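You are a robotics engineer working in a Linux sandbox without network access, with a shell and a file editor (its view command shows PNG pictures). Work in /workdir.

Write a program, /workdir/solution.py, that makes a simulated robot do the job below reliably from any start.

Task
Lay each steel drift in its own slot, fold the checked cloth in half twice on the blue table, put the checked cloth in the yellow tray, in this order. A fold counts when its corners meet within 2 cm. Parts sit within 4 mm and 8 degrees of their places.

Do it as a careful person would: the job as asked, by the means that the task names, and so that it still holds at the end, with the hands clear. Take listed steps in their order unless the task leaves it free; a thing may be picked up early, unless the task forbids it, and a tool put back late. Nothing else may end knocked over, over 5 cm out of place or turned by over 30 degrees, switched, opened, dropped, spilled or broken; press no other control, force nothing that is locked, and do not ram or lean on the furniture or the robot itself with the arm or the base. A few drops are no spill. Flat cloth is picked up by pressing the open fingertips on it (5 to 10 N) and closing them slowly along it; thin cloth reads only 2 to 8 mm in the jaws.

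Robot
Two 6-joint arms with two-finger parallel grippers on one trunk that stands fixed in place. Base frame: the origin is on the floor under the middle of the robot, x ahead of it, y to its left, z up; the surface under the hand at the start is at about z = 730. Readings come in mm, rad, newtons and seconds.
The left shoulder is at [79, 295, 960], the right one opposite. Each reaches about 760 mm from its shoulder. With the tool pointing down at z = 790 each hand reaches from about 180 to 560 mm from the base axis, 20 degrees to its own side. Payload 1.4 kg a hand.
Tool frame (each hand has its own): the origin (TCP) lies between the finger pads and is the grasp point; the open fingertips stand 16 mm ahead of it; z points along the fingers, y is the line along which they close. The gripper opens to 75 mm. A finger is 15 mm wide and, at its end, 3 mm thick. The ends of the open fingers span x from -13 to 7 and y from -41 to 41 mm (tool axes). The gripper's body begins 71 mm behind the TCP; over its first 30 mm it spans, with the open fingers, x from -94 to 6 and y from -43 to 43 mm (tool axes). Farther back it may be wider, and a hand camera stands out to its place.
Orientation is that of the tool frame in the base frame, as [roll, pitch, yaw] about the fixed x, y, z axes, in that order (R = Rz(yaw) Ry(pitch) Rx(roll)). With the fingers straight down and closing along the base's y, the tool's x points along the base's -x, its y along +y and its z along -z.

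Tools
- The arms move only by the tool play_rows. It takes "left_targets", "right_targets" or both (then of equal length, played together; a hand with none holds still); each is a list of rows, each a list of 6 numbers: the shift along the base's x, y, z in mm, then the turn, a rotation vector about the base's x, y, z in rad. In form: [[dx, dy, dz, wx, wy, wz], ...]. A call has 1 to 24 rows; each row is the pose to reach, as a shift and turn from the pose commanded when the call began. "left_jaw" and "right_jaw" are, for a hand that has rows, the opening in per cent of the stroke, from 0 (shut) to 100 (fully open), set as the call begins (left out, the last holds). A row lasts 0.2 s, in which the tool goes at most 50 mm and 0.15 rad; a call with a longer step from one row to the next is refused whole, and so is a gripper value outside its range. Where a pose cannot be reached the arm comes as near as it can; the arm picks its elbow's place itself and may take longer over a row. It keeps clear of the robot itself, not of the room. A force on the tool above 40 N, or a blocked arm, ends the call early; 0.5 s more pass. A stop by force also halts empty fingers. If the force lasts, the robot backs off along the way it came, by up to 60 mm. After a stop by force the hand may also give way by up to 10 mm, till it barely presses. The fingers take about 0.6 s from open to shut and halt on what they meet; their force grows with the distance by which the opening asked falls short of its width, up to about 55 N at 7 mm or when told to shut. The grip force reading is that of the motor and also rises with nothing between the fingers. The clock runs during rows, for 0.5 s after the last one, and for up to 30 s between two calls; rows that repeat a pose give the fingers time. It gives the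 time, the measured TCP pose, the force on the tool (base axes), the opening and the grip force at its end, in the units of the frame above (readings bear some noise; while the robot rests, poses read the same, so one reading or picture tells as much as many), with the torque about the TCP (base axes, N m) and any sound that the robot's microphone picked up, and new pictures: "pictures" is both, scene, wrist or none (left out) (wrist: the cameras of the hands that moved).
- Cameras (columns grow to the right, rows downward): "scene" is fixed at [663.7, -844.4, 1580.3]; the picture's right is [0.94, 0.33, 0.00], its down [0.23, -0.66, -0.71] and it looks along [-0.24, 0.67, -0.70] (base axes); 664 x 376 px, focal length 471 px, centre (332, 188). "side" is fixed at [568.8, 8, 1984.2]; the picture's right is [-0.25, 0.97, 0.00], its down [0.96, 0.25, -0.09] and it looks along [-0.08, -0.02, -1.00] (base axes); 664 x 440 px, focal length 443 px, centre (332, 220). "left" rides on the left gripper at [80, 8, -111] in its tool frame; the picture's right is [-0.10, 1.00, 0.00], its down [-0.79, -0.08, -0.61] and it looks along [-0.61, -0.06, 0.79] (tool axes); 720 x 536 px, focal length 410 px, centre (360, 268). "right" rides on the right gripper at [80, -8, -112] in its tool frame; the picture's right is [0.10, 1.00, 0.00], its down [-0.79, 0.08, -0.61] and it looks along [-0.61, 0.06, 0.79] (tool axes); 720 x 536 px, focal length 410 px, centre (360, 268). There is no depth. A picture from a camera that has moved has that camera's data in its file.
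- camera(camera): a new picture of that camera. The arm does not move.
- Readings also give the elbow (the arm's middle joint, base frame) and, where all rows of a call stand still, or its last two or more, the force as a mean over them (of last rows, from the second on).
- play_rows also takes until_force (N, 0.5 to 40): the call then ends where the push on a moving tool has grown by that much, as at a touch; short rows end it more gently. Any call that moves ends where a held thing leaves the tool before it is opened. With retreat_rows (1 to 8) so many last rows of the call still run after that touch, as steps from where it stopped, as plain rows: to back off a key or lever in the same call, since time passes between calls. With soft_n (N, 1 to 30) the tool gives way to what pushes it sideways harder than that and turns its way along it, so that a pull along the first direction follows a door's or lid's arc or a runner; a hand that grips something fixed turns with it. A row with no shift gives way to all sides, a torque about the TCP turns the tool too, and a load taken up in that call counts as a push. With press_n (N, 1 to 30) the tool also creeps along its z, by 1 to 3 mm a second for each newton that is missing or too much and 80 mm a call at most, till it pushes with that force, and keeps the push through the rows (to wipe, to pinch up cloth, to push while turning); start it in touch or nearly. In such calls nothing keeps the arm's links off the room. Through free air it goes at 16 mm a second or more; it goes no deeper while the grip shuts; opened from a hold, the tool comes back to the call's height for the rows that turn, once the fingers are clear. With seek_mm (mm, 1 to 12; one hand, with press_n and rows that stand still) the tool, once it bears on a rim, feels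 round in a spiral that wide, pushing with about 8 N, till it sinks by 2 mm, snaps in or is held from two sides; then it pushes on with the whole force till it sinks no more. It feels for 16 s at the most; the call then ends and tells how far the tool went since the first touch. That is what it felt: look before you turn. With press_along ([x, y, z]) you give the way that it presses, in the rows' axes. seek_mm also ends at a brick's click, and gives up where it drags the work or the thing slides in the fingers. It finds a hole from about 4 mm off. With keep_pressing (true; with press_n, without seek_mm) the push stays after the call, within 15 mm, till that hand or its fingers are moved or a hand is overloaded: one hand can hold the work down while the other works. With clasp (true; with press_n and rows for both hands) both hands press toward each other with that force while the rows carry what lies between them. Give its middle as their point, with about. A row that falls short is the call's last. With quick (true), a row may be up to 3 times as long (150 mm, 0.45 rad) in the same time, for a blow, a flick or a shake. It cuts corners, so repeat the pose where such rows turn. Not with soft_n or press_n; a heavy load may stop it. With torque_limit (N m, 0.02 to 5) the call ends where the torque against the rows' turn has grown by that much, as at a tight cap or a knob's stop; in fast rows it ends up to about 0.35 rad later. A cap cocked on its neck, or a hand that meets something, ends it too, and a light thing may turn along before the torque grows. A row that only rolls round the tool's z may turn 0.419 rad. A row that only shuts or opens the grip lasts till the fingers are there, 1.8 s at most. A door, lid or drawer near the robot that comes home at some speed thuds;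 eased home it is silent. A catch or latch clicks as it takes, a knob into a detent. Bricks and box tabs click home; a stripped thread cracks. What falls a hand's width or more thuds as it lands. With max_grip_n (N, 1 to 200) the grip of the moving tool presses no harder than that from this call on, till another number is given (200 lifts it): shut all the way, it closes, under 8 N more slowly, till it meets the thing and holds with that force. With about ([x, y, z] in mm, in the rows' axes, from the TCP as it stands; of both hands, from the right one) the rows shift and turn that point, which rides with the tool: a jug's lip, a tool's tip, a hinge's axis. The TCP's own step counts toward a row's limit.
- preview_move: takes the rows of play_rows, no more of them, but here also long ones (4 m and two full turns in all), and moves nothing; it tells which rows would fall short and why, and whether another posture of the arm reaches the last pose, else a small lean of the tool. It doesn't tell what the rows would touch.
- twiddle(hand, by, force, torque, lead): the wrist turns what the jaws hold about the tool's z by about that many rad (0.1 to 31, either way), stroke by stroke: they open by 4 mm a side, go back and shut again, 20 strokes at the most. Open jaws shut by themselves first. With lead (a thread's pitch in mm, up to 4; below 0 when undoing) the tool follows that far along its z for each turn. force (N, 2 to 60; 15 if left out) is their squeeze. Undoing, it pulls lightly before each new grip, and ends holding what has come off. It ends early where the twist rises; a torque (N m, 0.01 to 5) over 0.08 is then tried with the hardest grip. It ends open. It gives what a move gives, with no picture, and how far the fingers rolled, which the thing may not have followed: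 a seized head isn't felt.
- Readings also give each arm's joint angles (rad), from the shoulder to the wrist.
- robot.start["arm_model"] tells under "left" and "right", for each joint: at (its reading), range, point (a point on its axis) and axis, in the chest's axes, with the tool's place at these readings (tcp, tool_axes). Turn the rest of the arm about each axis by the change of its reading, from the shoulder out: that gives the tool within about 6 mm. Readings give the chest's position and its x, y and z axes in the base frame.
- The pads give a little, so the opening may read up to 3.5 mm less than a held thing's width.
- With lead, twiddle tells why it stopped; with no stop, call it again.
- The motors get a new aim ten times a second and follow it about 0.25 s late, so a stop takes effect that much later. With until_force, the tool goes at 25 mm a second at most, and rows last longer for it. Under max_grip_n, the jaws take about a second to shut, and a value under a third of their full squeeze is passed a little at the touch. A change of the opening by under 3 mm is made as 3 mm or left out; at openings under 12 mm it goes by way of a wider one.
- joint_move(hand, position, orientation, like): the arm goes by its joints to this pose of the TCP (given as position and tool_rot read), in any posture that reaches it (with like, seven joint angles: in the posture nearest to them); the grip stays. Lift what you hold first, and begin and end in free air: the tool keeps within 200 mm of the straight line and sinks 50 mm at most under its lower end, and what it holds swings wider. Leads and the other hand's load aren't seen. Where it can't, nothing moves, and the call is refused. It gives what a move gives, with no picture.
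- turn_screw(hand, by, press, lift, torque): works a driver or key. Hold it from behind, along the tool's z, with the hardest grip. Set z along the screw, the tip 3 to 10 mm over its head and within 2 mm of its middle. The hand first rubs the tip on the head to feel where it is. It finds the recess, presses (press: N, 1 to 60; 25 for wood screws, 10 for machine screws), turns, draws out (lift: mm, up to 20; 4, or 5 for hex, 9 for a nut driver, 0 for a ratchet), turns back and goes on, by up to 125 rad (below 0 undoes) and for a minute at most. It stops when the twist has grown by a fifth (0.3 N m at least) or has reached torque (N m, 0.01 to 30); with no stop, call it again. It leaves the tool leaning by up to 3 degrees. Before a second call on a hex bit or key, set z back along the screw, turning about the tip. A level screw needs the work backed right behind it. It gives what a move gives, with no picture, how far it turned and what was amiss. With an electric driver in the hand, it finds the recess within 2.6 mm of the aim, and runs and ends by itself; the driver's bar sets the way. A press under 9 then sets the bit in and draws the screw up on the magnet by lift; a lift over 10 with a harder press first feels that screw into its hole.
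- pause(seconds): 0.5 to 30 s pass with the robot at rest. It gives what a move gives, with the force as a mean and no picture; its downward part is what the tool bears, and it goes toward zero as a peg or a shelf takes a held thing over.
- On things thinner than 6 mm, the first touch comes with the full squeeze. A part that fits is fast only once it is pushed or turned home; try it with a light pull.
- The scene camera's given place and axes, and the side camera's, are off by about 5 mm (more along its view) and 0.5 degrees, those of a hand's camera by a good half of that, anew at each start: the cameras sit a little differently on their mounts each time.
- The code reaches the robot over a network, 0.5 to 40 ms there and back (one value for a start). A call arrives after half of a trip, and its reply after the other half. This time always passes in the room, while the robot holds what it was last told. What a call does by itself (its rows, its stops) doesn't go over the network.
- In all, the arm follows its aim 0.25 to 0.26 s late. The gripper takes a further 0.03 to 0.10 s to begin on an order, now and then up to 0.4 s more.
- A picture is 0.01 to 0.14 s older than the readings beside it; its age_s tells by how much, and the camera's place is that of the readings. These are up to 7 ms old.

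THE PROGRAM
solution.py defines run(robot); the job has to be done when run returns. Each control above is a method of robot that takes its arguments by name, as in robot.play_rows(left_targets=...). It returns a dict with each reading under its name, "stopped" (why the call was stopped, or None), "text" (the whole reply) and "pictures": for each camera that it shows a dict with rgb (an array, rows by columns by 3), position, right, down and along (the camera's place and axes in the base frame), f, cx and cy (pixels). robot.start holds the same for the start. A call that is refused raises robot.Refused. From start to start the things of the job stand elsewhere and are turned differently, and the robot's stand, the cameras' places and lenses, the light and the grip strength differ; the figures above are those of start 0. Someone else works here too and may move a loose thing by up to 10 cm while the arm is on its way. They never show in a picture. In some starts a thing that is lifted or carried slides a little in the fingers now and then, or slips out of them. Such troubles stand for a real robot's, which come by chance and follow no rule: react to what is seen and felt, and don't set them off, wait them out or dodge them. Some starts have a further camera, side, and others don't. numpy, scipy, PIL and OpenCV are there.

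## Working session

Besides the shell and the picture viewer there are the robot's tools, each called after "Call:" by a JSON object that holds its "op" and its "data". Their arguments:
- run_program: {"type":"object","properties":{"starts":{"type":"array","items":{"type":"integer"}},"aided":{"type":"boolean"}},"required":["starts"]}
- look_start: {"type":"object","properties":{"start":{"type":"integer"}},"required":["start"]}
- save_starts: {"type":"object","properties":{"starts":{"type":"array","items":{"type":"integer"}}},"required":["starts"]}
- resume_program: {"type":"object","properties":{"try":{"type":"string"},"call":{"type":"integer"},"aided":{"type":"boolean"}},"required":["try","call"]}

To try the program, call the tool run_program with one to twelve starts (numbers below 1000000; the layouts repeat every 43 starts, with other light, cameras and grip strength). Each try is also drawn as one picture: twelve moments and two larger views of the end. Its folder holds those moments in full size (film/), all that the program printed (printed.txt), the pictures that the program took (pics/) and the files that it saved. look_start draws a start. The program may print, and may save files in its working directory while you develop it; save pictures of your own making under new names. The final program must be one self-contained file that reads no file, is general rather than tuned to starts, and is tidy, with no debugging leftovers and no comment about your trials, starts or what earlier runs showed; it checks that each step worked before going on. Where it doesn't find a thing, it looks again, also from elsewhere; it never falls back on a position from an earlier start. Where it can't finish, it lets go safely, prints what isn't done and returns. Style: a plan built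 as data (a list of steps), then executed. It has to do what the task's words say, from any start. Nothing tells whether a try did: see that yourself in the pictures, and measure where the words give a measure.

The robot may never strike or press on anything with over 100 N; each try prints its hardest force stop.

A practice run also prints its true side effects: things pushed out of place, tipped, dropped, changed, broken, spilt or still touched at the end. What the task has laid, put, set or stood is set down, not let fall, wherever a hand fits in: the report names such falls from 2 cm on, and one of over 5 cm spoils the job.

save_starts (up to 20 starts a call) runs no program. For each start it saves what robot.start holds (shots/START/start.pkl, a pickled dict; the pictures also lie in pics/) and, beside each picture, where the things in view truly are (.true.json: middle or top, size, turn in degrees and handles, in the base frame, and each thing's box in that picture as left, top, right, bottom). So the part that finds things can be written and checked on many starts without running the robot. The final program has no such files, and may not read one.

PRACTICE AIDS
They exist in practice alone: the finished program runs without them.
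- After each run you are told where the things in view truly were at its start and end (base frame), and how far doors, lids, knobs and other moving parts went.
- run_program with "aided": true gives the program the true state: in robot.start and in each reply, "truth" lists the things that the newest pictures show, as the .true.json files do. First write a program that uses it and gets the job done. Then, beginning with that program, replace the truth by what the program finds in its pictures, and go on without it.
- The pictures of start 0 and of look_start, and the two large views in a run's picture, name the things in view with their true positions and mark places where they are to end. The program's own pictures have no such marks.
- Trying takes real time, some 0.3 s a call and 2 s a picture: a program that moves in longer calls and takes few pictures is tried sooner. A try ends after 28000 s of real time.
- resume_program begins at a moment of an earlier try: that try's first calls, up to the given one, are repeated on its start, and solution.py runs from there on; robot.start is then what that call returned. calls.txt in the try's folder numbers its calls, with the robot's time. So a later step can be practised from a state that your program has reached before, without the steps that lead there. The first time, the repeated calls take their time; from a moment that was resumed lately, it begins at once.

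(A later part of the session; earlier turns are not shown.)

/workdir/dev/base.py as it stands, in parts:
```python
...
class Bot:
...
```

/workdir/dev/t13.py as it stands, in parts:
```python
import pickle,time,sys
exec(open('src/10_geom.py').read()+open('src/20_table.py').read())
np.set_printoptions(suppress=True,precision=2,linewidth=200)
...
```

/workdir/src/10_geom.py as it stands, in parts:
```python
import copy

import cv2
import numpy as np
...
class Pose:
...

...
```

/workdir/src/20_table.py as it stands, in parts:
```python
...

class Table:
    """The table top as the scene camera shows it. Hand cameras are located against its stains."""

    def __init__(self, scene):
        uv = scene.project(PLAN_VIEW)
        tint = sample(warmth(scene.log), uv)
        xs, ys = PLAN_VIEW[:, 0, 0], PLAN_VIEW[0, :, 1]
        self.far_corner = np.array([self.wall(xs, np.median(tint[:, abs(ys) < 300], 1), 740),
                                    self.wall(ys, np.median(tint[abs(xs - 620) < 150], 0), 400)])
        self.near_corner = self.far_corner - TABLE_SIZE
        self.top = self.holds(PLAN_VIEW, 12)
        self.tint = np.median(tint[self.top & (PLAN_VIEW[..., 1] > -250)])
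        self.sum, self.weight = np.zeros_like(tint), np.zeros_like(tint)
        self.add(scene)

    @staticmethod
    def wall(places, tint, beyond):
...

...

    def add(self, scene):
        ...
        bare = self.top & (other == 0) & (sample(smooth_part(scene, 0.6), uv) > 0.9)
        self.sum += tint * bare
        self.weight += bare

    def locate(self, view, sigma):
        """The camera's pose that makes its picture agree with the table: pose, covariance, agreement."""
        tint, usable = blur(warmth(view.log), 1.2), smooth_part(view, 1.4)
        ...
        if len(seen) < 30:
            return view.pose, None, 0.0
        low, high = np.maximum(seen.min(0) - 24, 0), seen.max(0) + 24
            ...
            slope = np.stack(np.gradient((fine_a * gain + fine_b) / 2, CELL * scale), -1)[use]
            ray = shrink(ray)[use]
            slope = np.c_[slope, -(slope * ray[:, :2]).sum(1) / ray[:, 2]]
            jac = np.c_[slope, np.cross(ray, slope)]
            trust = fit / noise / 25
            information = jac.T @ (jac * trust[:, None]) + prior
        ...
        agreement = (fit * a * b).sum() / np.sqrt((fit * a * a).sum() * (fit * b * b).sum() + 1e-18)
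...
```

View /workdir/dev/m1.png

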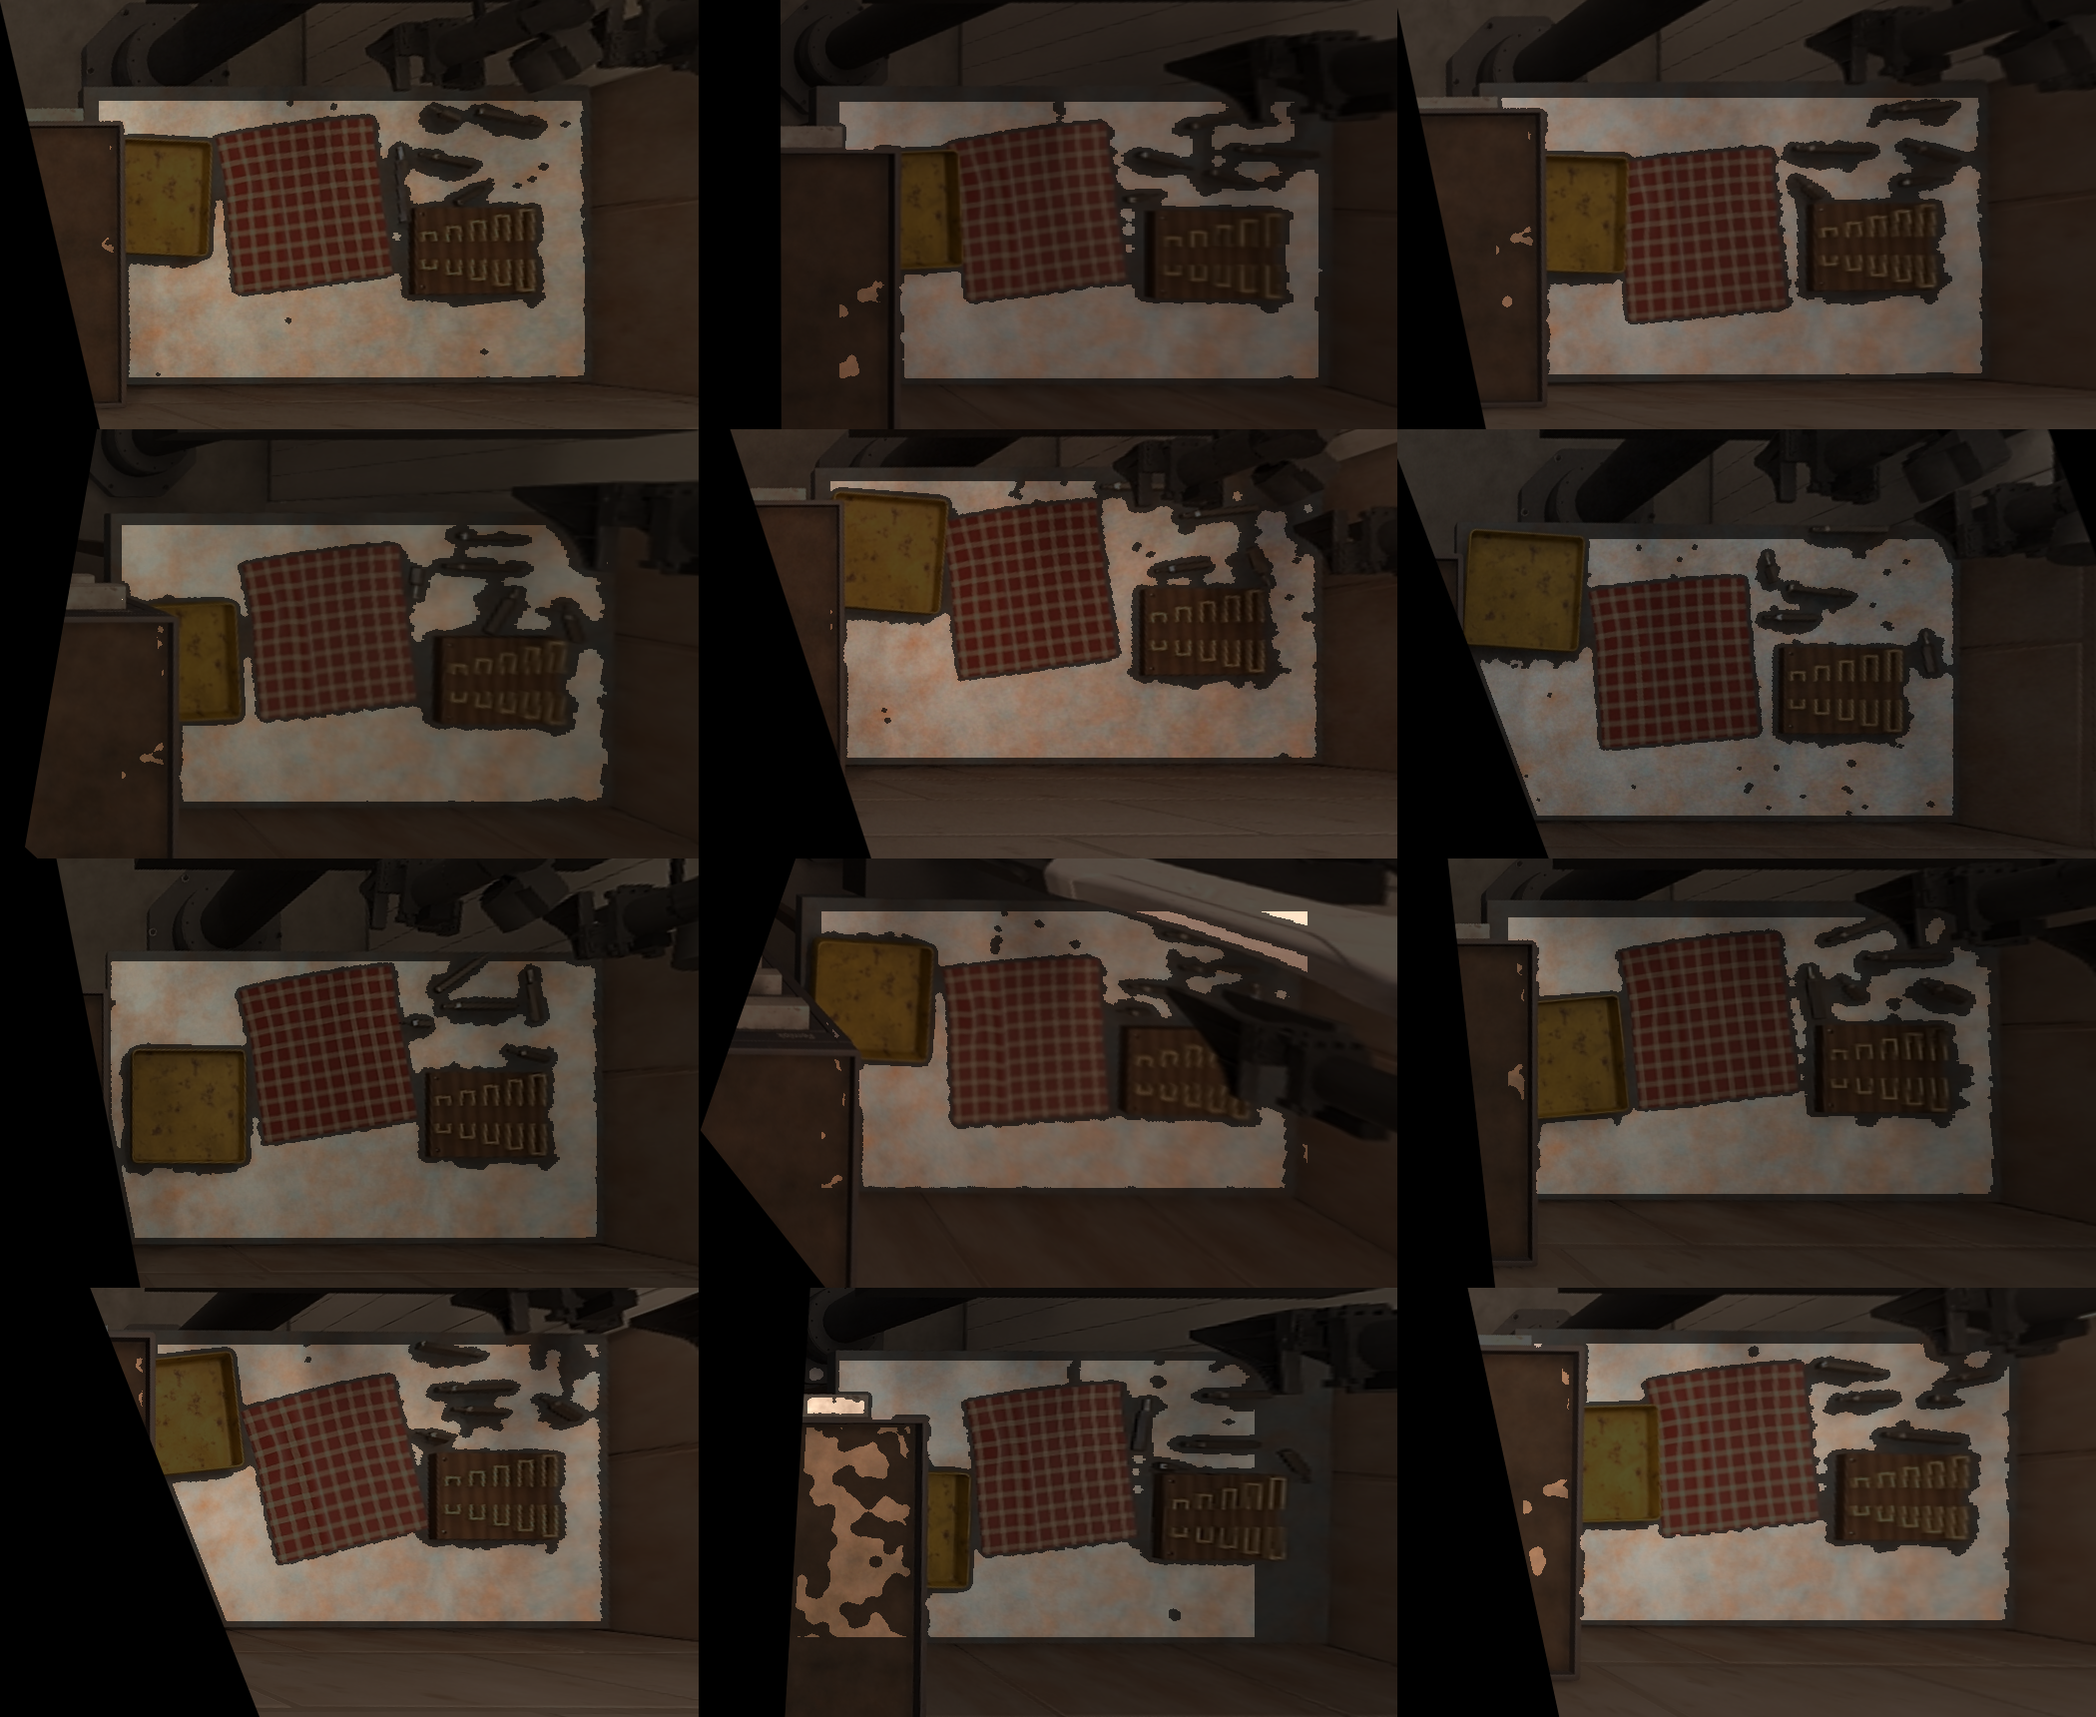

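```bash
cd /workdir; python3 - <<'E'
s=open('src/20_table.py').read()
a=s.index('    def __init__(self, scene):'); b=s.index('    @staticmethod')
s=s[:a]+'''    def __init__(self, scene):
        self.eye = scene.pose
        tint = sample(warmth(scene.log), scene.project(PLAN_VIEW))
        xs, ys = PLAN_VIEW[:, 0, 0], PLAN_VIEW[0, :, 1]
        far = self.wall(xs, np.median(tint[:, abs(ys) < 300], 1), 740)
        self.far_corner = np.array([far, self.wall(ys, np.median(tint[abs(xs - far + 80) < 60], 0), 380)])
        self.near_corner = self.far_corner - TABLE_SIZE
        self.top = self.holds(PLAN_VIEW, 12)
        self.tint = np.median(tint[self.top & (PLAN_VIEW[..., 1] > -250)])
        self.sum, self.weight = np.zeros_like(tint), np.zeros_like(tint)
        self.add(scene)

'''+s[b:]
s=s.replace('''        self.sum += tint * bare
''','''        _, labels, stats, _ = cv2.connectedComponentsWithStats(bare.astype(np.uint8))
        bare &= stats[labels, cv2.CC_STAT_AREA] > 400
        self.sum += tint * bare
''')
s=s.replace('''        """The camera's pose that makes its picture agree with the table: pose, covariance, agreement."""''','''        """The camera pose at which the picture agrees with the table, or None."""''')
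s=s.replace("return view.pose, None, 0.0","return None")
s=s.replace('''            ray = shrink(ray)[use]
            slope = np.c_[slope, -(slope * ray[:, :2]).sum(1) / ray[:, 2]]
            jac = np.c_[slope, np.cross(ray, slope)]
''','''            ray = shrink(ray)[use]
            jac = shift_of_stains(slope, ray)
''')
s=s.replace('''        return view.pose.moved(x), np.linalg.inv(information), agreement
''','''        covariance = np.linalg.inv(information)
        tilt = -shift_of_stains(slope, ray + pose.p - self.eye.p)[:, 3:5]
        tilt = np.c_[tilt, error[use]]
        tilt -= jac @ np.linalg.solve(information - 0.99 * prior, jac.T @ (tilt * trust[:, None]))
        return Fix(view.pose.moved(x), covariance, agreement, tilt[:, :2].T @ (tilt * trust[:, None]))
''')
s=s.replace('''class Table:''','''def shift_of_stains(slope, ray):
    """How the tint seen along each ray answers to a shift and turn of the camera."""
    slope = np.c_[slope, -(slope * ray[:, :2]).sum(1) / ray[:, 2]]
    return np.c_[slope, np.cross(ray, slope)]


Fix = namedtuple("Fix", "pose covariance agreement scene_tilt")


class Table:''')
open('src/20_table.py','w').write(s)
s=open('src/10_geom.py').read()
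s=s.replace("import copy\n","import copy\nfrom collections import namedtuple\n")
open('src/10_geom.py','w').write(s)
E
cat > dev/t14.py <<'E'
import pickle,time,sys
exec(open('src/10_geom.py').read()+open('src/20_table.py').read())
np.set_printoptions(suppress=True,precision=2,linewidth=200)
for run in ('runs/006_start26','runs/006_start1','runs/006_start6'):
    log=pickle.load(open(run+'/log.pkl','rb')); st,D=pickle.load(open(run+'/poses.pkl','rb'))
    sc=View(log[3][2]['pictures']['scene']); T=[x for x in log[3][2]['truth'] if x['name']=='blue table'][0]['top']
    views=[]
    for d in D:
        if d['ncc']<.85: continue
        h=d['h']; v=View(log[d['i']][2]['pictures'][h]); v.pose=Pose(d['tp'],d['tR'])
        for p in [np.array([[248,208],[280,240],[280,536],[0,536],[0,400],[50,400]]),np.array([[462,192],[448,215],[465,400],[700,420],[650,330]]),np.array([[0,395],[720,385],[720,536],[0,536]])]: fill(v.hidden,p if h=='left' else np.c_[720-p[:,0],p[:,1]])
        v.hidden=cv2.dilate(v.hidden,disk(8)); views.append((d,v))
    for it in range(4):
        tb=Table(sc); H=np.zeros((2,3)); t0=time.time()
        for d,v in views:
            f=tb.locate(v,[20]*3+[.03]*3)
            if f is None: print(d['i'],None); continue
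            if it in(0,3): print(d['i'],d['h'][0],round(f.agreement,2),np.sqrt(np.diag(f.covariance))*[1,1,1,57,57,57],Pose(d['tp'],d['tR']).step_to(f.pose)*[1,1,1,57,57,57],'tilt',np.degrees(np.linalg.solve(f.scene_tilt[:,:2],f.scene_tilt[:,2])),np.degrees(np.sqrt(np.diag(np.linalg.inv(f.scene_tilt[:,:2])))))
            if f.agreement>.85: H+=f.scene_tilt; v.pose=f.pose
        w=np.linalg.solve(H[:,:2],H[:,2]); print(run,it,tb.far_corner-TABLE_SIZE/2-T[:2],np.degrees(w),np.degrees(np.sqrt(np.diag(np.linalg.inv(H[:,:2])))),(time.time()-t0)/len(views))
        sc.pose=sc.pose.moved(np.r_[0,0,0,w,0])
E
python3 dev/t14.py
```

```text
0 l 0.9 [1.55 1.57 1.34 0.12 0.22 0.11] [-9.17  9.9   4.96 -0.06  0.44 -0.22] tilt [-0.03 -0.18] [0.3  0.24]
0 r 0.97 [0.42 0.75 0.46 0.05 0.06 0.04] [-11.07   4.26   1.95   0.17   0.12  -0.07] tilt [-0.09 -0.05] [0.22 0.11]
5 l 0.91 [0.81 1.64 1.67 0.5  0.13 0.14] [-8.04  6.74  0.23  0.64  0.44 -0.21] tilt [-0.12  0.02] [0.54 0.33]
6 l 0.94 [0.47 0.55 0.53 0.04 0.1  0.06] [-9.17  7.57  3.14 -0.04  0.38 -0.3 ] tilt [-0.1  -0.11] [0.16 0.11]
7 l 0.88 [1.42 1.72 1.47 0.34 0.45 0.21] [-9.1  12.2   0.91 -0.21  0.26 -0.73] tilt [-0.15 -0.12] [0.47 0.45]
8 l 0.93 [0.77 1.21 1.39 0.08 0.14 0.12] [-10.36   7.52   0.85  -0.02   0.04  -0.19] tilt [ 0.06 -0.27] [0.21 0.33]
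9 l 0.94 [0.85 0.67 0.7  0.09 0.12 0.12] [-7.7   7.6   0.85 -0.17  0.27 -0.28] tilt [-0.47 -0.16] [0.34 0.22]
10 l 0.94 [0.57 0.63 0.32 0.05 0.05 0.08] [-9.67  5.06  2.97  0.09  0.37 -0.07] tilt [-0.1  -0.06] [0.09 0.18]
11 None
12 l 0.95 [0.35 0.54 0.44 0.03 0.06 0.05] [-9.75  7.83  4.1  -0.01  0.43 -0.31] tilt [-0.21 -0.12] [0.16 0.09]
13 l 0.91 [0.47 1.19 1.35 0.19 0.13 0.1 ] [-11.36   9.93   5.4   -0.3    0.43  -0.35] tilt [ 0.01 -0.14] [0.28 0.36]
14 l 0.93 [0.34 0.75 0.62 0.04 0.07 0.07] [-10.71   6.47   4.31   0.08   0.35  -0.16] tilt [ 0.   -0.07] [0.15 0.07]
15 l 0.88 [1.02 1.25 1.45 0.09 0.22 0.13] [-9.85  7.12  4.56  0.03  0.48 -0.17] tilt [-0.1  -0.03] [0.2  0.29]
16 l 0.88 [1.03 1.77 2.26 0.41 0.14 0.15] [-7.75  5.84  1.39  0.52  0.51 -0.  ] tilt [-0.14  0.04] [0.58 0.31]
17 l 0.89 [0.83 1.31 1.35 0.2  0.19 0.16] [-11.    10.82   0.89   0.04   0.12  -0.46] tilt [-0.06  0.03] [0.3  0.42]
18 l 0.95 [0.53 0.67 0.65 0.05 0.1  0.08] [-9.77  5.84  3.61  0.04  0.42 -0.14] tilt [-0.16 -0.03] [0.37 0.18]
19 l 0.9 [0.55 0.84 0.84 0.09 0.12 0.09] [-9.04  9.71  1.39 -0.12  0.09 -0.46] tilt [-0.   -0.11] [0.12 0.15]
20 None
21 l 0.86 [1.63 1.55 1.71 0.2  0.45 0.22] [-8.83  4.84  4.25  0.29  0.63  0.2 ] tilt [-0.05 -0.04] [0.35 0.38]
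22 l 0.88 [1.22 1.15 1.34 0.25 0.26 0.16] [-10.05   8.22   3.97  -0.1    0.43  -0.7 ] tilt [-0.25 -0.14] [0.25 0.4 ]
23 l 0.92 [0.32 0.85 0.67 0.06 0.08 0.09] [-10.47   7.42   3.17   0.06   0.27  -0.23] tilt [ 0.02 -0.01] [0.17 0.08]
24 l 0.93 [0.48 1.05 0.65 0.08 0.13 0.15] [-10.25   5.04   1.47   0.13   0.16   0.06] tilt [-0.04  0.02] [0.37 0.16]
25 l 0.93 [0.48 1.06 0.64 0.08 0.13 0.15] [-10.27   4.91   1.37   0.14   0.14   0.08] tilt [-0.1   0.03] [0.38 0.16]
79 None
80 r 0.96 [0.37 0.61 0.39 0.04 0.06 0.08] [-10.25   6.27   1.41  -0.05   0.19  -0.34] tilt [-0.24 -0.21] [0.21 0.25]
81 r 0.96 [0.74 1.18 0.71 0.06 0.1  0.12] [-10.25   5.83   1.34   0.05   0.11  -0.22] tilt [ 0.   -0.33] [0.14 0.35]
82 None
83 r 0.97 [0.77 0.87 1.21 0.18 0.13 0.14] [-9.8   3.69 -0.37  0.28  0.23 -0.19] tilt [-0.09 -0.02] [0.75 0.91]
84 None
85 r 0.97 [0.31 0.55 0.58 0.06 0.06 0.06] [-11.07   5.38   1.06   0.05   0.11  -0.24] tilt [-0.03 -0.02] [0.16 0.46]
86 r 0.96 [1.26 2.43 1.34 0.19 0.1  0.23] [-9.93  4.17  1.64  0.1   0.2  -0.04] tilt [-0.22 -0.67] [1.31 1.5 ]
87 r 0.96 [0.63 0.67 1.32 0.06 0.12 0.08] [-13.02   6.18   4.74  -0.02   0.41  -0.34] tilt [ 0.02 -0.41] [0.28 0.71]
88 None
89 r 0.97 [0.45 1.15 1.08 0.3  0.16 0.14] [-11.43   3.94   1.3    0.33   0.15  -0.02] tilt [-0.71 -0.69] [1.59 1.02]
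90 None
runs/006_start26 0 [ 1. 17.] [-0.08 -0.08] [0.04 0.03] 0.14483259064810616
11 None
20 None
79 None
82 None
84 None
88 None
90 None
runs/006_start26 1 [ 3. 13.] [-0.05 -0.05] [0.04 0.03] 0.15490986960274833
11 None
20 None
79 None
82 None
84 None
88 None
90 None
runs/006_start26 2 [ 3. 11.] [-0.03 -0.03] [0.04 0.03] 0.15338923590523856
0 l 0.89 [1.51 1.58 1.32 0.12 0.22 0.11] [-7.61  4.38  0.95 -0.07  0.13 -0.19] tilt [ 0.04 -0.1 ] [0.3  0.23]
0 r 0.97 [0.42 0.74 0.45 0.05 0.06 0.04] [-8.93  1.54  0.41  0.05  0.03 -0.11] tilt [ 0.03 -0.  ] [0.23 0.11]
5 l 0.91 [0.82 1.64 1.67 0.5  0.13 0.14] [-6.06  0.42 -0.45  0.59  0.38 -0.06] tilt [-0.1   0.09] [0.55 0.34]
6 l 0.94 [0.46 0.54 0.53 0.04 0.1  0.06] [-7.12  2.27  1.35 -0.04  0.25 -0.21] tilt [-0.03 -0.06] [0.16 0.11]
7 l 0.88 [1.42 1.76 1.47 0.35 0.45 0.21] [-7.06  6.33 -0.4  -0.39  0.13 -0.83] tilt [-0.11 -0.05] [0.49 0.46]
8 l 0.93 [0.76 1.2  1.38 0.08 0.14 0.12] [-8.12  1.88 -0.27 -0.   -0.03 -0.1 ] tilt [ 0.16 -0.23] [0.22 0.35]
9 l 0.94 [0.85 0.67 0.7  0.09 0.12 0.12] [-6.23  1.13 -0.18 -0.1   0.17 -0.11] tilt [-0.39 -0.1 ] [0.34 0.22]
10 l 0.94 [0.57 0.63 0.32 0.05 0.05 0.08] [-7.38  0.75  1.38  0.07  0.24 -0.02] tilt [-0.04 -0.  ] [0.09 0.18]
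11 None
12 l 0.95 [0.35 0.54 0.43 0.03 0.06 0.05] [-7.15  2.83  2.2  -0.03  0.32 -0.24] tilt [-0.13 -0.06] [0.16 0.09]
13 l 0.91 [0.48 1.2  1.4  0.2  0.13 0.1 ] [-8.22  3.26  3.14 -0.22  0.29 -0.18] tilt [ 0.07 -0.1 ] [0.28 0.37]
14 l 0.94 [0.34 0.73 0.61 0.04 0.07 0.06] [-7.95  1.62  1.78  0.06  0.18 -0.11] tilt [ 0.07 -0.  ] [0.15 0.07]
15 l 0.88 [0.98 1.19 1.42 0.09 0.22 0.13] [-7.92  2.58  1.55  0.    0.18 -0.17] tilt [-0.03  0.05] [0.2  0.29]
16 l 0.88 [1.04 1.8  2.29 0.42 0.15 0.16] [-5.87  0.42  0.05  0.44  0.36  0.04] tilt [-0.11  0.09] [0.6  0.31]
17 l 0.89 [0.84 1.31 1.35 0.2  0.19 0.16] [-8.82  5.25 -0.8  -0.03 -0.06 -0.5 ] tilt [-0.03  0.09] [0.3  0.42]
18 l 0.95 [0.52 0.66 0.64 0.05 0.1  0.08] [-7.47  1.39  1.95  0.    0.3  -0.11] tilt [-0.03  0.02] [0.37 0.18]
19 l 0.91 [0.55 0.85 0.86 0.09 0.13 0.09] [-7.23  2.17  0.33  0.01  0.04 -0.22] tilt [ 0.04 -0.07] [0.12 0.15]
20 None
21 l 0.87 [1.45 2.14 1.49 0.42 0.4  0.22] [-7.36 -3.24 -1.22  1.35  0.43  0.04] tilt [-0.    0.01] [0.44 0.35]
22 l 0.88 [1.25 1.17 1.37 0.25 0.26 0.16] [-8.18  1.91  2.92 -0.11  0.36 -0.67] tilt [-0.22 -0.11] [0.26 0.41]
23 l 0.92 [0.32 0.84 0.66 0.06 0.08 0.09] [-7.85  1.32  1.5   0.07  0.16 -0.08] tilt [0.07 0.04] [0.17 0.09]
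24 l 0.93 [0.48 1.08 0.64 0.08 0.13 0.16] [-7.98  0.44  0.27  0.09  0.05  0.04] tilt [0.02 0.07] [0.38 0.16]
25 l 0.93 [0.48 1.1  0.64 0.08 0.13 0.16] [-8.02  0.28  0.17  0.09  0.03  0.06] tilt [-0.06  0.08] [0.38 0.15]
79 None
80 r 0.96 [0.36 0.61 0.38 0.04 0.05 0.08] [-8.09  2.06  0.46 -0.02  0.1  -0.21] tilt [-0.13 -0.18] [0.2  0.25]
81 r 0.96 [0.71 1.14 0.69 0.05 0.1  0.12] [-7.82  2.58  1.14  0.01  0.15 -0.21] tilt [ 0.08 -0.36] [0.14 0.35]
82 None
83 r 0.97 [0.77 0.87 1.2  0.18 0.13 0.14] [-8.01  0.95 -1.12  0.23  0.11 -0.15] tilt [-0.05 -0.02] [0.74 0.91]
84 None
85 r 0.97 [0.31 0.55 0.58 0.06 0.06 0.06] [-8.76  1.97  0.45  0.04  0.07 -0.17] tilt [0.03 0.04] [0.16 0.46]
86 r 0.96 [1.14 2.39 1.19 0.19 0.09 0.23] [-7.96  0.52  1.37  0.05  0.18  0.02] tilt [ 0.08 -0.5 ] [1.27 1.45]
87 r 0.96 [0.58 0.65 0.99 0.07 0.08 0.08] [-10.4    2.92   3.46  -0.09   0.3   -0.24] tilt [ 0.07 -0.08] [0.28 0.42]
88 None
89 r 0.97 [0.46 1.16 1.09 0.3  0.17 0.14] [-8.97 -0.06  1.16  0.48  0.17  0.08] tilt [-0.37 -0.59] [1.58 1.04]
90 None
runs/006_start26 3 [ 3. 11.] [-0.02 -0.02] [0.04 0.03] 0.14187333243233816
0 l 0.93 [1.26 1.16 0.67 0.15 0.21 0.08] [ 6.49  2.91  2.57  0.11 -0.01 -0.2 ] tilt [-0.06 -0.03] [0.25 0.17]
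0 r 0.96 [0.34 0.45 0.43 0.04 0.05 0.04] [ 5.72  1.68  1.84  0.07  0.09 -0.32] tilt [-0.11  0.11] [0.16 0.17]
5 l 0.93 [0.47 0.78 0.87 0.24 0.06 0.07] [ 9.13  2.46  2.12 -0.09  0.16 -0.2 ] tilt [-0.1  -0.04] [0.39 0.22]
6 l 0.97 [0.29 0.35 0.4  0.03 0.08 0.04] [ 7.87  1.92  2.62  0.07  0.21 -0.35] tilt [-0.03 -0.01] [0.15 0.13]
7 l 0.93 [0.43 0.81 0.53 0.13 0.13 0.08] [ 8.76  3.23  2.72  0.13  0.38 -0.37] tilt [-0.15 -0.1 ] [0.26 0.2 ]
8 l 0.95 [0.29 0.37 0.3  0.03 0.03 0.04] [ 7.11  2.63  0.8   0.02 -0.01 -0.29] tilt [-0.07  0.08] [0.09 0.14]
9 l 0.96 [0.59 0.58 0.52 0.08 0.09 0.1 ] [ 8.32  1.64  1.12  0.06  0.   -0.2 ] tilt [-0.03 -0.04] [0.21 0.32]
10 l 0.96 [0.37 0.34 0.24 0.03 0.03 0.05] [ 6.99  0.86  0.67  0.12  0.03 -0.26] tilt [-0.07  0.09] [0.12 0.18]
11 l 0.95 [0.44 0.35 0.77 0.09 0.05 0.06] [ 8.07  3.33  0.02 -0.08 -0.05 -0.33] tilt [-0.23  0.41] [0.28 0.36]
12 l 0.97 [0.22 0.32 0.34 0.02 0.05 0.03] [ 6.76  2.04  2.41  0.05  0.12 -0.32] tilt [-0.01  0.03] [0.13 0.1 ]
13 l 0.94 [0.31 0.54 0.69 0.09 0.07 0.06] [ 7.05  3.22  3.72 -0.17  0.25 -0.27] tilt [-0.   -0.04] [0.16 0.29]
14 l 0.95 [0.22 0.39 0.35 0.02 0.04 0.04] [ 6.37  2.32  2.05  0.05  0.09 -0.32] tilt [-0.02  0.06] [0.12 0.07]
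15 l 0.95 [0.35 0.51 0.63 0.04 0.09 0.05] [ 6.71  0.81  3.39  0.15  0.28 -0.21] tilt [-0.11  0.1 ] [0.18 0.14]
16 l 0.94 [0.48 0.71 0.95 0.17 0.07 0.06] [ 8.1   1.8   0.96  0.18  0.13 -0.23] tilt [-0.21 -0.12] [0.39 0.2 ]
17 l 0.93 [0.41 0.54 0.49 0.09 0.08 0.07] [ 7.38  2.31  1.55  0.18  0.18 -0.23] tilt [ 0.01 -0.17] [0.2  0.24]
18 l 0.97 [0.33 0.41 0.47 0.03 0.08 0.05] [ 7.13  1.53  1.89  0.05  0.11 -0.32] tilt [-0.02  0.05] [0.22 0.19]
19 l 0.94 [0.37 0.5  0.39 0.05 0.07 0.05] [ 8.61  3.59  2.31 -0.01  0.16 -0.37] tilt [-0.06  0.04] [0.08 0.17]
20 l 0.95 [0.32 0.46 0.54 0.08 0.07 0.06] [ 7.38  3.09  1.14  0.04  0.06 -0.34] tilt [-0.25  0.01] [0.3 0.2]
21 l 0.94 [0.96 0.67 1.1  0.08 0.26 0.1 ] [ 5.65  1.15  0.59  0.09 -0.38 -0.13] tilt [-0.2   0.17] [0.27 0.35]
22 l 0.92 [0.87 0.72 0.9  0.15 0.17 0.13] [ 9.72  1.53  2.1   0.1   0.34 -0.1 ] tilt [0.01 0.01] [0.29 0.48]
23 l 0.94 [0.22 0.38 0.34 0.03 0.04 0.04] [ 7.12  2.96  1.99  0.02  0.11 -0.36] tilt [0.02 0.09] [0.13 0.08]
24 l 0.96 [0.3  0.55 0.41 0.04 0.08 0.08] [ 7.43  2.45  0.38 -0.02 -0.12 -0.37] tilt [ 0.03 -0.04] [0.32 0.21]
25 l 0.96 [0.3  0.56 0.42 0.04 0.08 0.08] [ 7.25  2.58  0.26 -0.03 -0.16 -0.36] tilt [ 0.01 -0.02] [0.33 0.21]
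79 r 0.96 [0.69 0.51 0.85 0.15 0.11 0.11] [ 4.15  0.99  0.92 -0.11  0.02 -0.44] tilt [-0.71  0.52] [1.4  1.17]
80 r 0.98 [0.2  0.35 0.21 0.03 0.03 0.04] [ 5.84  0.55  0.64  0.04 -0.01 -0.31] tilt [-0.12  0.02] [0.12 0.24]
81 r 0.98 [0.21 0.41 0.36 0.03 0.04 0.04] [ 5.59  1.78  1.12  0.01  0.02 -0.34] tilt [-0.05 -0.12] [0.08 0.17]
82 r 0.96 [1.79 2.9  2.49 0.26 0.36 0.4 ] [ 5.64  0.9   5.62  0.45  0.7  -0.62] tilt [0.11 0.78] [3.6  3.58]
83 r 0.98 [0.34 0.37 0.56 0.09 0.06 0.06] [ 5.75 -1.35 -0.45  0.21 -0.   -0.22] tilt [ 0.05 -0.08] [0.43 0.41]
84 None
85 r 0.98 [0.42 0.66 0.66 0.06 0.06 0.07] [ 4.44  1.37  1.43  0.03  0.09 -0.38] tilt [-0.02 -0.07] [0.87 0.61]
86 r 0.96 [0.45 0.73 0.83 0.09 0.08 0.08] [ 4.85  1.    1.41 -0.01  0.07 -0.29] tilt [-0.17 -0.26] [0.23 0.57]
87 r 0.96 [0.32 0.55 0.58 0.04 0.06 0.06] [ 4.01  1.23  1.53 -0.04  0.1  -0.3 ] tilt [-0.1  -0.09] [0.29 0.32]
88 r 0.96 [0.56 0.61 0.88 0.18 0.15 0.07] [ 5.15  1.52  1.15 -0.14  0.1  -0.36] tilt [ 0.04 -0.12] [0.78 0.84]
89 r 0.96 [0.48 1.45 1.8  0.38 0.22 0.19] [ 4.36  1.89 -1.64  0.24 -0.25 -0.56] tilt [-0.57  1.14] [1.94 2.93]
90 r 0.95 [0.71 0.76 1.26 0.21 0.25 0.09] [ 4.13  1.34 -2.26  0.29 -0.37 -0.4 ] tilt [-0.44  1.66] [0.55 1.44]
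runs/006_start1 0 [17.  7.] [-0.06  0.03] [0.03 0.03] 0.2036712646484375
84 None
runs/006_start1 1 [15.  5.] [-0.03  0.01] [0.03 0.03] 0.21160436357770648
84 None
runs/006_start1 2 [15.  5.] [-0.02  0.01] [0.03 0.03] 0.20122788974217007
0 l 0.93 [1.25 1.15 0.66 0.15 0.2  0.08] [ 5.56  0.6   1.34  0.05 -0.14 -0.27] tilt [-0.04 -0.05] [0.25 0.17]
0 r 0.96 [0.33 0.44 0.42 0.04 0.05 0.04] [ 5.03 -0.07  1.1   0.03  0.05 -0.37] tilt [-0.06  0.08] [0.16 0.18]
5 l 0.93 [0.47 0.79 0.88 0.24 0.06 0.07] [ 8.44 -0.47  2.17 -0.18  0.17 -0.25] tilt [-0.06 -0.07] [0.39 0.22]
6 l 0.97 [0.29 0.35 0.4  0.03 0.08 0.04] [ 7.47 -1.01  1.73  0.05  0.16 -0.37] tilt [ 0.01 -0.02] [0.15 0.13]
7 l 0.93 [0.42 0.8  0.53 0.13 0.12 0.08] [ 8.36  0.27  2.    0.1   0.33 -0.42] tilt [-0.11 -0.11] [0.26 0.2 ]
8 l 0.95 [0.29 0.36 0.29 0.03 0.03 0.04] [ 6.83  0.01  0.34  0.   -0.02 -0.34] tilt [-0.03  0.05] [0.09 0.14]
9 l 0.96 [0.59 0.58 0.52 0.08 0.09 0.1 ] [ 7.77 -1.82  0.35  0.05 -0.05 -0.21] tilt [ 0.02 -0.07] [0.21 0.33]
10 l 0.96 [0.36 0.34 0.24 0.03 0.03 0.05] [ 6.38 -1.54  0.44  0.07  0.03 -0.3 ] tilt [-0.01  0.08] [0.12 0.18]
11 l 0.95 [0.43 0.35 0.75 0.09 0.05 0.06] [ 7.52  0.39 -0.04 -0.04 -0.06 -0.35] tilt [-0.19  0.39] [0.28 0.35]
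12 l 0.97 [0.22 0.32 0.34 0.02 0.05 0.03] [ 6.57 -0.68  1.45  0.03  0.08 -0.35] tilt [0.03 0.02] [0.14 0.1 ]
13 l 0.94 [0.3  0.53 0.68 0.09 0.07 0.06] [ 6.63  0.46  3.38 -0.21  0.24 -0.32] tilt [ 0.05 -0.05] [0.17 0.29]
14 l 0.95 [0.22 0.39 0.35 0.02 0.04 0.04] [ 6.14 -0.17  1.17  0.03  0.05 -0.35] tilt [0.03 0.04] [0.12 0.07]
15 l 0.95 [0.35 0.51 0.63 0.04 0.09 0.05] [ 6.26 -1.45  2.46  0.11  0.21 -0.26] tilt [-0.06  0.07] [0.18 0.14]
16 l 0.94 [0.47 0.71 0.94 0.17 0.07 0.06] [ 7.24 -0.67  0.54  0.12  0.11 -0.31] tilt [-0.16 -0.16] [0.39 0.2 ]
17 l 0.93 [0.4  0.53 0.49 0.09 0.08 0.07] [ 6.9  -0.24  1.03  0.14  0.14 -0.3 ] tilt [ 0.04 -0.21] [0.19 0.24]
18 l 0.97 [0.33 0.4  0.47 0.03 0.08 0.05] [ 6.81 -1.14  1.08  0.03  0.07 -0.35] tilt [0.03 0.03] [0.22 0.19]
19 l 0.94 [0.36 0.5  0.39 0.05 0.07 0.05] [ 8.25  0.51  1.52 -0.04  0.13 -0.42] tilt [-0.02  0.01] [0.08 0.17]
20 l 0.95 [0.32 0.45 0.54 0.08 0.07 0.06] [ 7.06  0.47  0.58  0.02  0.03 -0.4 ] tilt [-0.19 -0.01] [0.29 0.2 ]
21 l 0.94 [0.96 0.67 1.11 0.08 0.26 0.1 ] [ 5.05 -1.81 -0.19  0.08 -0.44 -0.15] tilt [-0.14  0.13] [0.27 0.35]
22 l 0.92 [0.86 0.72 0.89 0.16 0.17 0.13] [ 9.31 -1.3   2.05  0.02  0.39 -0.13] tilt [0.05 0.04] [0.28 0.49]
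23 l 0.94 [0.22 0.38 0.34 0.03 0.04 0.04] [ 6.82  0.1   1.25  0.    0.07 -0.39] tilt [0.06 0.06] [0.13 0.08]
24 l 0.96 [0.3  0.56 0.41 0.04 0.08 0.08] [ 7.03 -0.57 -0.24 -0.03 -0.16 -0.39] tilt [ 0.07 -0.07] [0.33 0.21]
25 l 0.96 [0.31 0.56 0.42 0.04 0.08 0.08] [ 6.84 -0.46 -0.38 -0.05 -0.21 -0.38] tilt [ 0.06 -0.05] [0.33 0.21]
79 r 0.97 [0.68 0.49 0.85 0.14 0.11 0.11] [ 3.37 -0.81  0.85 -0.12  0.02 -0.46] tilt [-0.63  0.49] [1.38 1.16]
80 r 0.98 [0.2  0.35 0.21 0.03 0.03 0.04] [ 5.36 -1.64  0.2   0.03 -0.03 -0.33] tilt [-0.08  0.02] [0.12 0.24]
81 r 0.98 [0.21 0.41 0.36 0.03 0.04 0.04] [ 5.32 -0.11  0.6  -0.02  0.01 -0.39] tilt [-0.   -0.16] [0.08 0.18]
82 r 0.95 [1.88 3.05 2.71 0.28 0.39 0.42] [ 5.32 -1.06  7.27  0.64  0.96 -0.74] tilt [0.79 0.42] [3.95 4.  ]
83 r 0.98 [0.34 0.37 0.56 0.09 0.06 0.06] [ 4.86 -3.11 -0.36  0.15  0.01 -0.26] tilt [ 0.1  -0.12] [0.42 0.42]
84 None
85 r 0.98 [0.42 0.66 0.67 0.06 0.06 0.07] [ 3.87 -0.38  1.25  0.01  0.09 -0.41] tilt [ 0.1  -0.07] [0.89 0.61]
86 r 0.96 [0.45 0.71 0.83 0.09 0.08 0.08] [ 4.31 -0.7   1.18 -0.05  0.06 -0.34] tilt [-0.12 -0.27] [0.23 0.56]
87 r 0.96 [0.32 0.54 0.58 0.04 0.06 0.06] [ 3.35 -0.35  1.12 -0.05  0.07 -0.34] tilt [-0.04 -0.1 ] [0.29 0.32]
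88 r 0.96 [0.55 0.6  0.85 0.18 0.14 0.07] [ 4.5  -0.22  1.15 -0.19  0.12 -0.38] tilt [ 0.03 -0.11] [0.76 0.84]
89 r 0.96 [0.48 1.44 1.82 0.38 0.22 0.19] [ 3.84  0.3  -3.08  0.37 -0.41 -0.64] tilt [-0.63  1.21] [1.93 2.93]
90 r 0.95 [0.74 0.78 1.28 0.22 0.26 0.1 ] [ 3.42 -0.53 -3.1   0.37 -0.44 -0.41] tilt [-0.39  2.08] [0.56 1.51]
runs/006_start1 3 [15.  3.] [-0.01  0.  ] [0.03 0.03] 0.20202173505510604
0 l 0.91 [0.96 0.78 1.08 0.08 0.18 0.08] [-13.1  -12.23   1.41  -0.04   0.37   0.75] tilt [-0.2  -0.03] [0.21 0.12]
0 r 0.95 [0.35 0.69 0.34 0.06 0.05 0.04] [-10.64 -12.77  -1.14   0.01   0.01   0.7 ] tilt [-0.02 -0.05] [0.14 0.08]
5 l 0.89 [0.95 2.12 1.72 0.65 0.17 0.18] [-18.32  -7.49  -2.05  -0.18  -0.34   0.32] tilt [-0.39 -0.11] [0.62 0.32]
6 l 0.92 [0.49 0.6  0.6  0.05 0.12 0.07] [-16.15 -11.74  -0.51   0.09  -0.01   0.89] tilt [-0.09 -0.09] [0.15 0.12]
7 l 0.9 [1.12 1.05 1.15 0.18 0.35 0.14] [-14.7   -9.89   0.47  -0.31   0.53   0.55] tilt [-0.32 -0.14] [0.31 0.26]
8 l 0.93 [0.36 0.44 0.53 0.05 0.05 0.05] [-14.72 -12.33  -1.32  -0.06  -0.02   0.65] tilt [ 0.07 -0.02] [0.08 0.14]
9 l 0.91 [0.83 0.62 0.76 0.09 0.11 0.12] [-15.73  -9.92  -2.63  -0.22   0.02   0.54] tilt [-0.07 -0.04] [0.2  0.27]
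10 l 0.93 [0.45 0.5  0.35 0.04 0.05 0.06] [-12.09 -11.68   1.08   0.01   0.29   0.83] tilt [-0.04 -0.07] [0.08 0.14]
11 l 0.92 [1.16 1.57 2.23 0.33 0.25 0.19] [-16.38 -10.26   1.46   0.11   0.06   0.3 ] tilt [-1.27  0.02] [1.24 0.49]
12 l 0.93 [0.36 0.58 0.5  0.03 0.07 0.06] [-14.42 -11.27   0.66  -0.01   0.2    0.74] tilt [-0.01 -0.1 ] [0.14 0.11]
13 l 0.91 [0.37 1.11 1.07 0.17 0.1  0.08] [-15.34  -8.48   0.36  -0.5    0.08   0.39] tilt [-0.07  0.12] [0.26 0.29]
14 l 0.92 [0.26 0.47 0.54 0.03 0.05 0.05] [-13.69 -12.63   0.35   0.03   0.12   0.7 ] tilt [-0.04 -0.05] [0.12 0.06]
15 l 0.92 [0.34 0.58 0.92 0.05 0.11 0.07] [-13.07 -12.37   1.03   0.04   0.24   0.73] tilt [-0.06 -0.04] [0.14 0.1 ]
16 l 0.88 [0.85 1.81 1.62 0.38 0.16 0.12] [-14.03 -10.15  -1.02   0.11   0.16   0.66] tilt [-0.46 -0.1 ] [0.44 0.29]
17 l 0.91 [0.42 0.81 0.91 0.11 0.12 0.11] [-15.12 -10.63   1.21  -0.24   0.21   0.47] tilt [-0.14 -0.  ] [0.22 0.24]
18 l 0.95 [0.54 0.57 0.66 0.04 0.11 0.07] [-14.05 -11.04   0.27   0.03   0.21   0.75] tilt [ 0.2  -0.09] [0.21 0.15]
19 l 0.91 [0.5  0.74 0.45 0.08 0.08 0.08] [-17.1  -11.78  -0.91   0.06  -0.02   0.67] tilt [-0.04 -0.08] [0.07 0.13]
20 l 0.91 [0.62 0.66 0.95 0.11 0.08 0.1 ] [-14.55 -12.14  -0.89  -0.02  -0.05   0.6 ] tilt [ 0.08 -0.14] [0.22 0.2 ]
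21 l 0.88 [0.87 0.84 0.95 0.08 0.21 0.12] [-15.69 -11.66  -1.01   0.01  -0.02   0.76] tilt [ 0.17 -0.11] [0.17 0.18]
22 l 0.89 [0.88 1.09 1.25 0.26 0.22 0.12] [-15.43  -8.6    1.23  -0.53   0.26   0.36] tilt [-0.05 -0.26] [0.21 0.3 ]
23 l 0.91 [0.26 0.45 0.46 0.04 0.06 0.05] [-14.98 -11.28  -0.55  -0.07   0.06   0.64] tilt [ 0.04 -0.08] [0.12 0.07]
24 l 0.91 [0.5  1.07 0.71 0.08 0.14 0.15] [-16.16 -11.66   0.22   0.1    0.13   0.87] tilt [-0.18 -0.13] [0.35 0.18]
25 l 0.91 [0.5  1.08 0.71 0.08 0.14 0.15] [-16.1  -11.56   0.25   0.09   0.14   0.85] tilt [-0.18 -0.11] [0.35 0.18]
79 None
80 r 0.95 [0.42 0.64 0.53 0.05 0.07 0.08] [-11.38 -10.17  -0.44   0.     0.06   0.7 ] tilt [-0.16 -0.03] [0.27 0.21]
81 r 0.95 [0.34 0.61 0.35 0.04 0.05 0.06] [-12.03 -11.98  -1.03  -0.01  -0.03   0.7 ] tilt [-0.01 -0.1 ] [0.06 0.11]
82 None
83 r 0.96 [0.8  0.85 1.33 0.17 0.14 0.15] [-9.02 -8.77 -1.63  0.17 -0.06  0.78] tilt [0.85 0.73] [0.82 0.64]
84 None
85 r 0.94 [0.3  0.63 0.82 0.08 0.08 0.06] [ -8.16 -12.29  -0.92   0.14   0.01   0.72] tilt [0.08 0.14] [0.21 0.42]
86 r 0.94 [0.64 1.45 0.97 0.14 0.1  0.14] [ -9.43 -13.96   1.04   0.     0.19   0.96] tilt [ 0.34 -0.37] [0.42 0.53]
87 r 0.93 [0.42 0.63 0.79 0.07 0.07 0.07] [ -7.98 -11.3    0.39  -0.1    0.12   0.64] tilt [ 0.21 -0.11] [0.35 0.2 ]
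88 None
89 r 0.95 [0.49 1.28 0.99 0.28 0.15 0.19] [ -8.47 -12.34   0.73   0.07   0.15   0.8 ] tilt [ 0.25 -0.13] [0.76 0.54]
90 r 0.95 [1.75 0.77 1.7  0.12 0.58 0.11] [ -9.45 -11.18  -0.34  -0.09  -0.12   0.8 ] tilt [-0.17 -0.15] [0.57 0.85]
runs/006_start6 0 [-3.  5.] [-0.02 -0.07] [0.03 0.02] 0.18025587626865933
79 None
82 None
84 None
88 None
runs/006_start6 1 [-1.  3.] [-0.01 -0.04] [0.03 0.02] 0.1752470016479492
79 None
82 None
84 None
88 None
runs/006_start6 2 [-1.  3.] [-0.01 -0.02] [0.03 0.02] 0.17832507405962264
0 l 0.91 [0.96 0.76 1.07 0.08 0.18 0.07] [-11.54 -14.53   0.31   0.02   0.26   0.83] tilt [-0.19  0.02] [0.21 0.12]
0 r 0.95 [0.34 0.69 0.34 0.06 0.05 0.04] [ -8.95 -14.07  -1.63   0.    -0.02   0.73] tilt [ 0.01 -0.  ] [0.14 0.08]
5 l 0.89 [0.95 2.12 1.72 0.65 0.18 0.18] [-16.59  -9.21  -2.27  -0.23  -0.42   0.44] tilt [-0.35 -0.05] [0.62 0.33]
6 l 0.92 [0.48 0.59 0.59 0.05 0.11 0.07] [-14.57 -12.96  -0.84   0.12  -0.06   0.96] tilt [-0.06 -0.05] [0.15 0.12]
7 l 0.9 [1.13 1.06 1.16 0.18 0.35 0.14] [-12.97 -12.37   0.38  -0.22   0.52   0.63] tilt [-0.3  -0.09] [0.32 0.25]
8 l 0.93 [0.36 0.44 0.53 0.05 0.05 0.05] [-13.47 -14.23  -0.59   0.02   0.03   0.77] tilt [0.08 0.05] [0.08 0.14]
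9 l 0.91 [0.83 0.61 0.76 0.09 0.11 0.12] [-14.34 -10.88  -2.23  -0.16   0.05   0.61] tilt [-0.04 -0.02] [0.2  0.27]
10 l 0.93 [0.45 0.5  0.35 0.04 0.05 0.06] [ -9.99 -12.95   0.1    0.05   0.2    0.93] tilt [-0.02 -0.03] [0.08 0.14]
11 l 0.92 [1.15 1.56 2.21 0.33 0.25 0.19] [-15.49 -13.2    1.64   0.3   -0.05   0.5 ] tilt [-1.13  0.04] [1.21 0.49]
12 l 0.93 [0.36 0.58 0.5  0.03 0.07 0.06] [-12.71 -12.4    0.28   0.01   0.16   0.8 ] tilt [ 0.01 -0.05] [0.14 0.11]
13 l 0.91 [0.37 1.11 1.08 0.18 0.1  0.09] [-13.02 -11.29  -0.61  -0.38   0.02   0.57] tilt [-0.07  0.19] [0.26 0.29]
14 l 0.93 [0.26 0.47 0.54 0.03 0.05 0.05] [-11.83 -14.61   0.02   0.06   0.1    0.82] tilt [-0.02 -0.  ] [0.12 0.06]
15 l 0.92 [0.35 0.58 0.92 0.05 0.11 0.07] [-11.17 -14.43   0.62   0.1    0.22   0.86] tilt [-0.05  0.01] [0.14 0.1 ]
16 l 0.88 [0.85 1.79 1.62 0.38 0.16 0.12] [-11.94 -12.57  -2.18   0.25   0.09   0.79] tilt [-0.44 -0.05] [0.44 0.29]
17 l 0.9 [0.42 0.77 0.85 0.1  0.11 0.1 ] [-13.02 -12.83   0.9   -0.18   0.21   0.56] tilt [-0.07  0.02] [0.21 0.24]
18 l 0.94 [0.54 0.58 0.66 0.04 0.11 0.07] [-12.32 -11.83   0.15   0.03   0.2    0.78] tilt [ 0.22 -0.04] [0.22 0.16]
19 l 0.92 [0.5  0.73 0.45 0.08 0.08 0.07] [-15.81 -13.92  -0.52   0.17  -0.     0.83] tilt [-0.04 -0.03] [0.07 0.13]
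20 l 0.91 [0.61 0.66 0.94 0.11 0.08 0.1 ] [-13.17 -14.32  -0.34   0.07  -0.02   0.71] tilt [ 0.12 -0.11] [0.22 0.2 ]
21 l 0.88 [0.88 0.85 0.95 0.08 0.22 0.12] [-14.4  -13.65  -1.16   0.11  -0.08   0.92] tilt [ 0.16 -0.06] [0.17 0.18]
22 l 0.89 [0.87 1.08 1.24 0.26 0.22 0.12] [-13.74 -11.02   0.3   -0.38   0.14   0.51] tilt [-0.04 -0.23] [0.21 0.3 ]
23 l 0.91 [0.26 0.44 0.46 0.04 0.06 0.05] [-13.35 -13.35  -0.48  -0.01   0.06   0.78] tilt [ 0.05 -0.03] [0.11 0.07]
24 l 0.91 [0.5  1.07 0.7  0.08 0.14 0.15] [-14.47 -12.8    0.03   0.12   0.1    0.94] tilt [-0.16 -0.08] [0.35 0.18]
25 l 0.91 [0.5  1.08 0.7  0.08 0.14 0.15] [-14.42 -12.74   0.09   0.12   0.11   0.93] tilt [-0.17 -0.06] [0.35 0.18]
79 None
80 r 0.95 [0.41 0.64 0.52 0.05 0.07 0.08] [ -9.89 -11.27  -0.44   0.05   0.04   0.79] tilt [-0.16  0.04] [0.26 0.21]
81 r 0.95 [0.34 0.62 0.36 0.04 0.05 0.06] [-10.37 -13.54  -0.98   0.03  -0.02   0.8 ] tilt [ 0.01 -0.04] [0.06 0.11]
82 None
83 r 0.96 [0.8  0.84 1.32 0.17 0.14 0.15] [-7.23 -9.43 -2.42  0.23 -0.17  0.85] tilt [0.76 0.72] [0.8  0.63]
84 None
85 r 0.95 [0.3  0.63 0.83 0.08 0.08 0.06] [ -6.47 -13.75  -1.04   0.18  -0.     0.83] tilt [0.09 0.23] [0.21 0.42]
86 r 0.94 [0.65 1.51 0.97 0.14 0.1  0.15] [ -6.88 -15.54   0.08   0.06   0.13   1.08] tilt [ 0.4  -0.32] [0.42 0.53]
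87 r 0.94 [0.42 0.64 0.79 0.07 0.07 0.07] [ -5.75 -12.84  -0.5   -0.04   0.05   0.74] tilt [ 0.21 -0.01] [0.36 0.2 ]
88 None
89 r 0.95 [0.49 1.26 0.99 0.27 0.15 0.19] [ -6.63 -14.14   0.9    0.22   0.17   0.91] tilt [ 0.29 -0.09] [0.77 0.54]
90 r 0.95 [1.75 0.77 1.7  0.12 0.59 0.11] [ -7.76 -12.47  -1.06  -0.07  -0.25   0.82] tilt [-0.13 -0.1 ] [0.57 0.85]
runs/006_start6 3 [-1.  3.] [-0.   -0.01] [0.03 0.02] 0.17253469058445522
```

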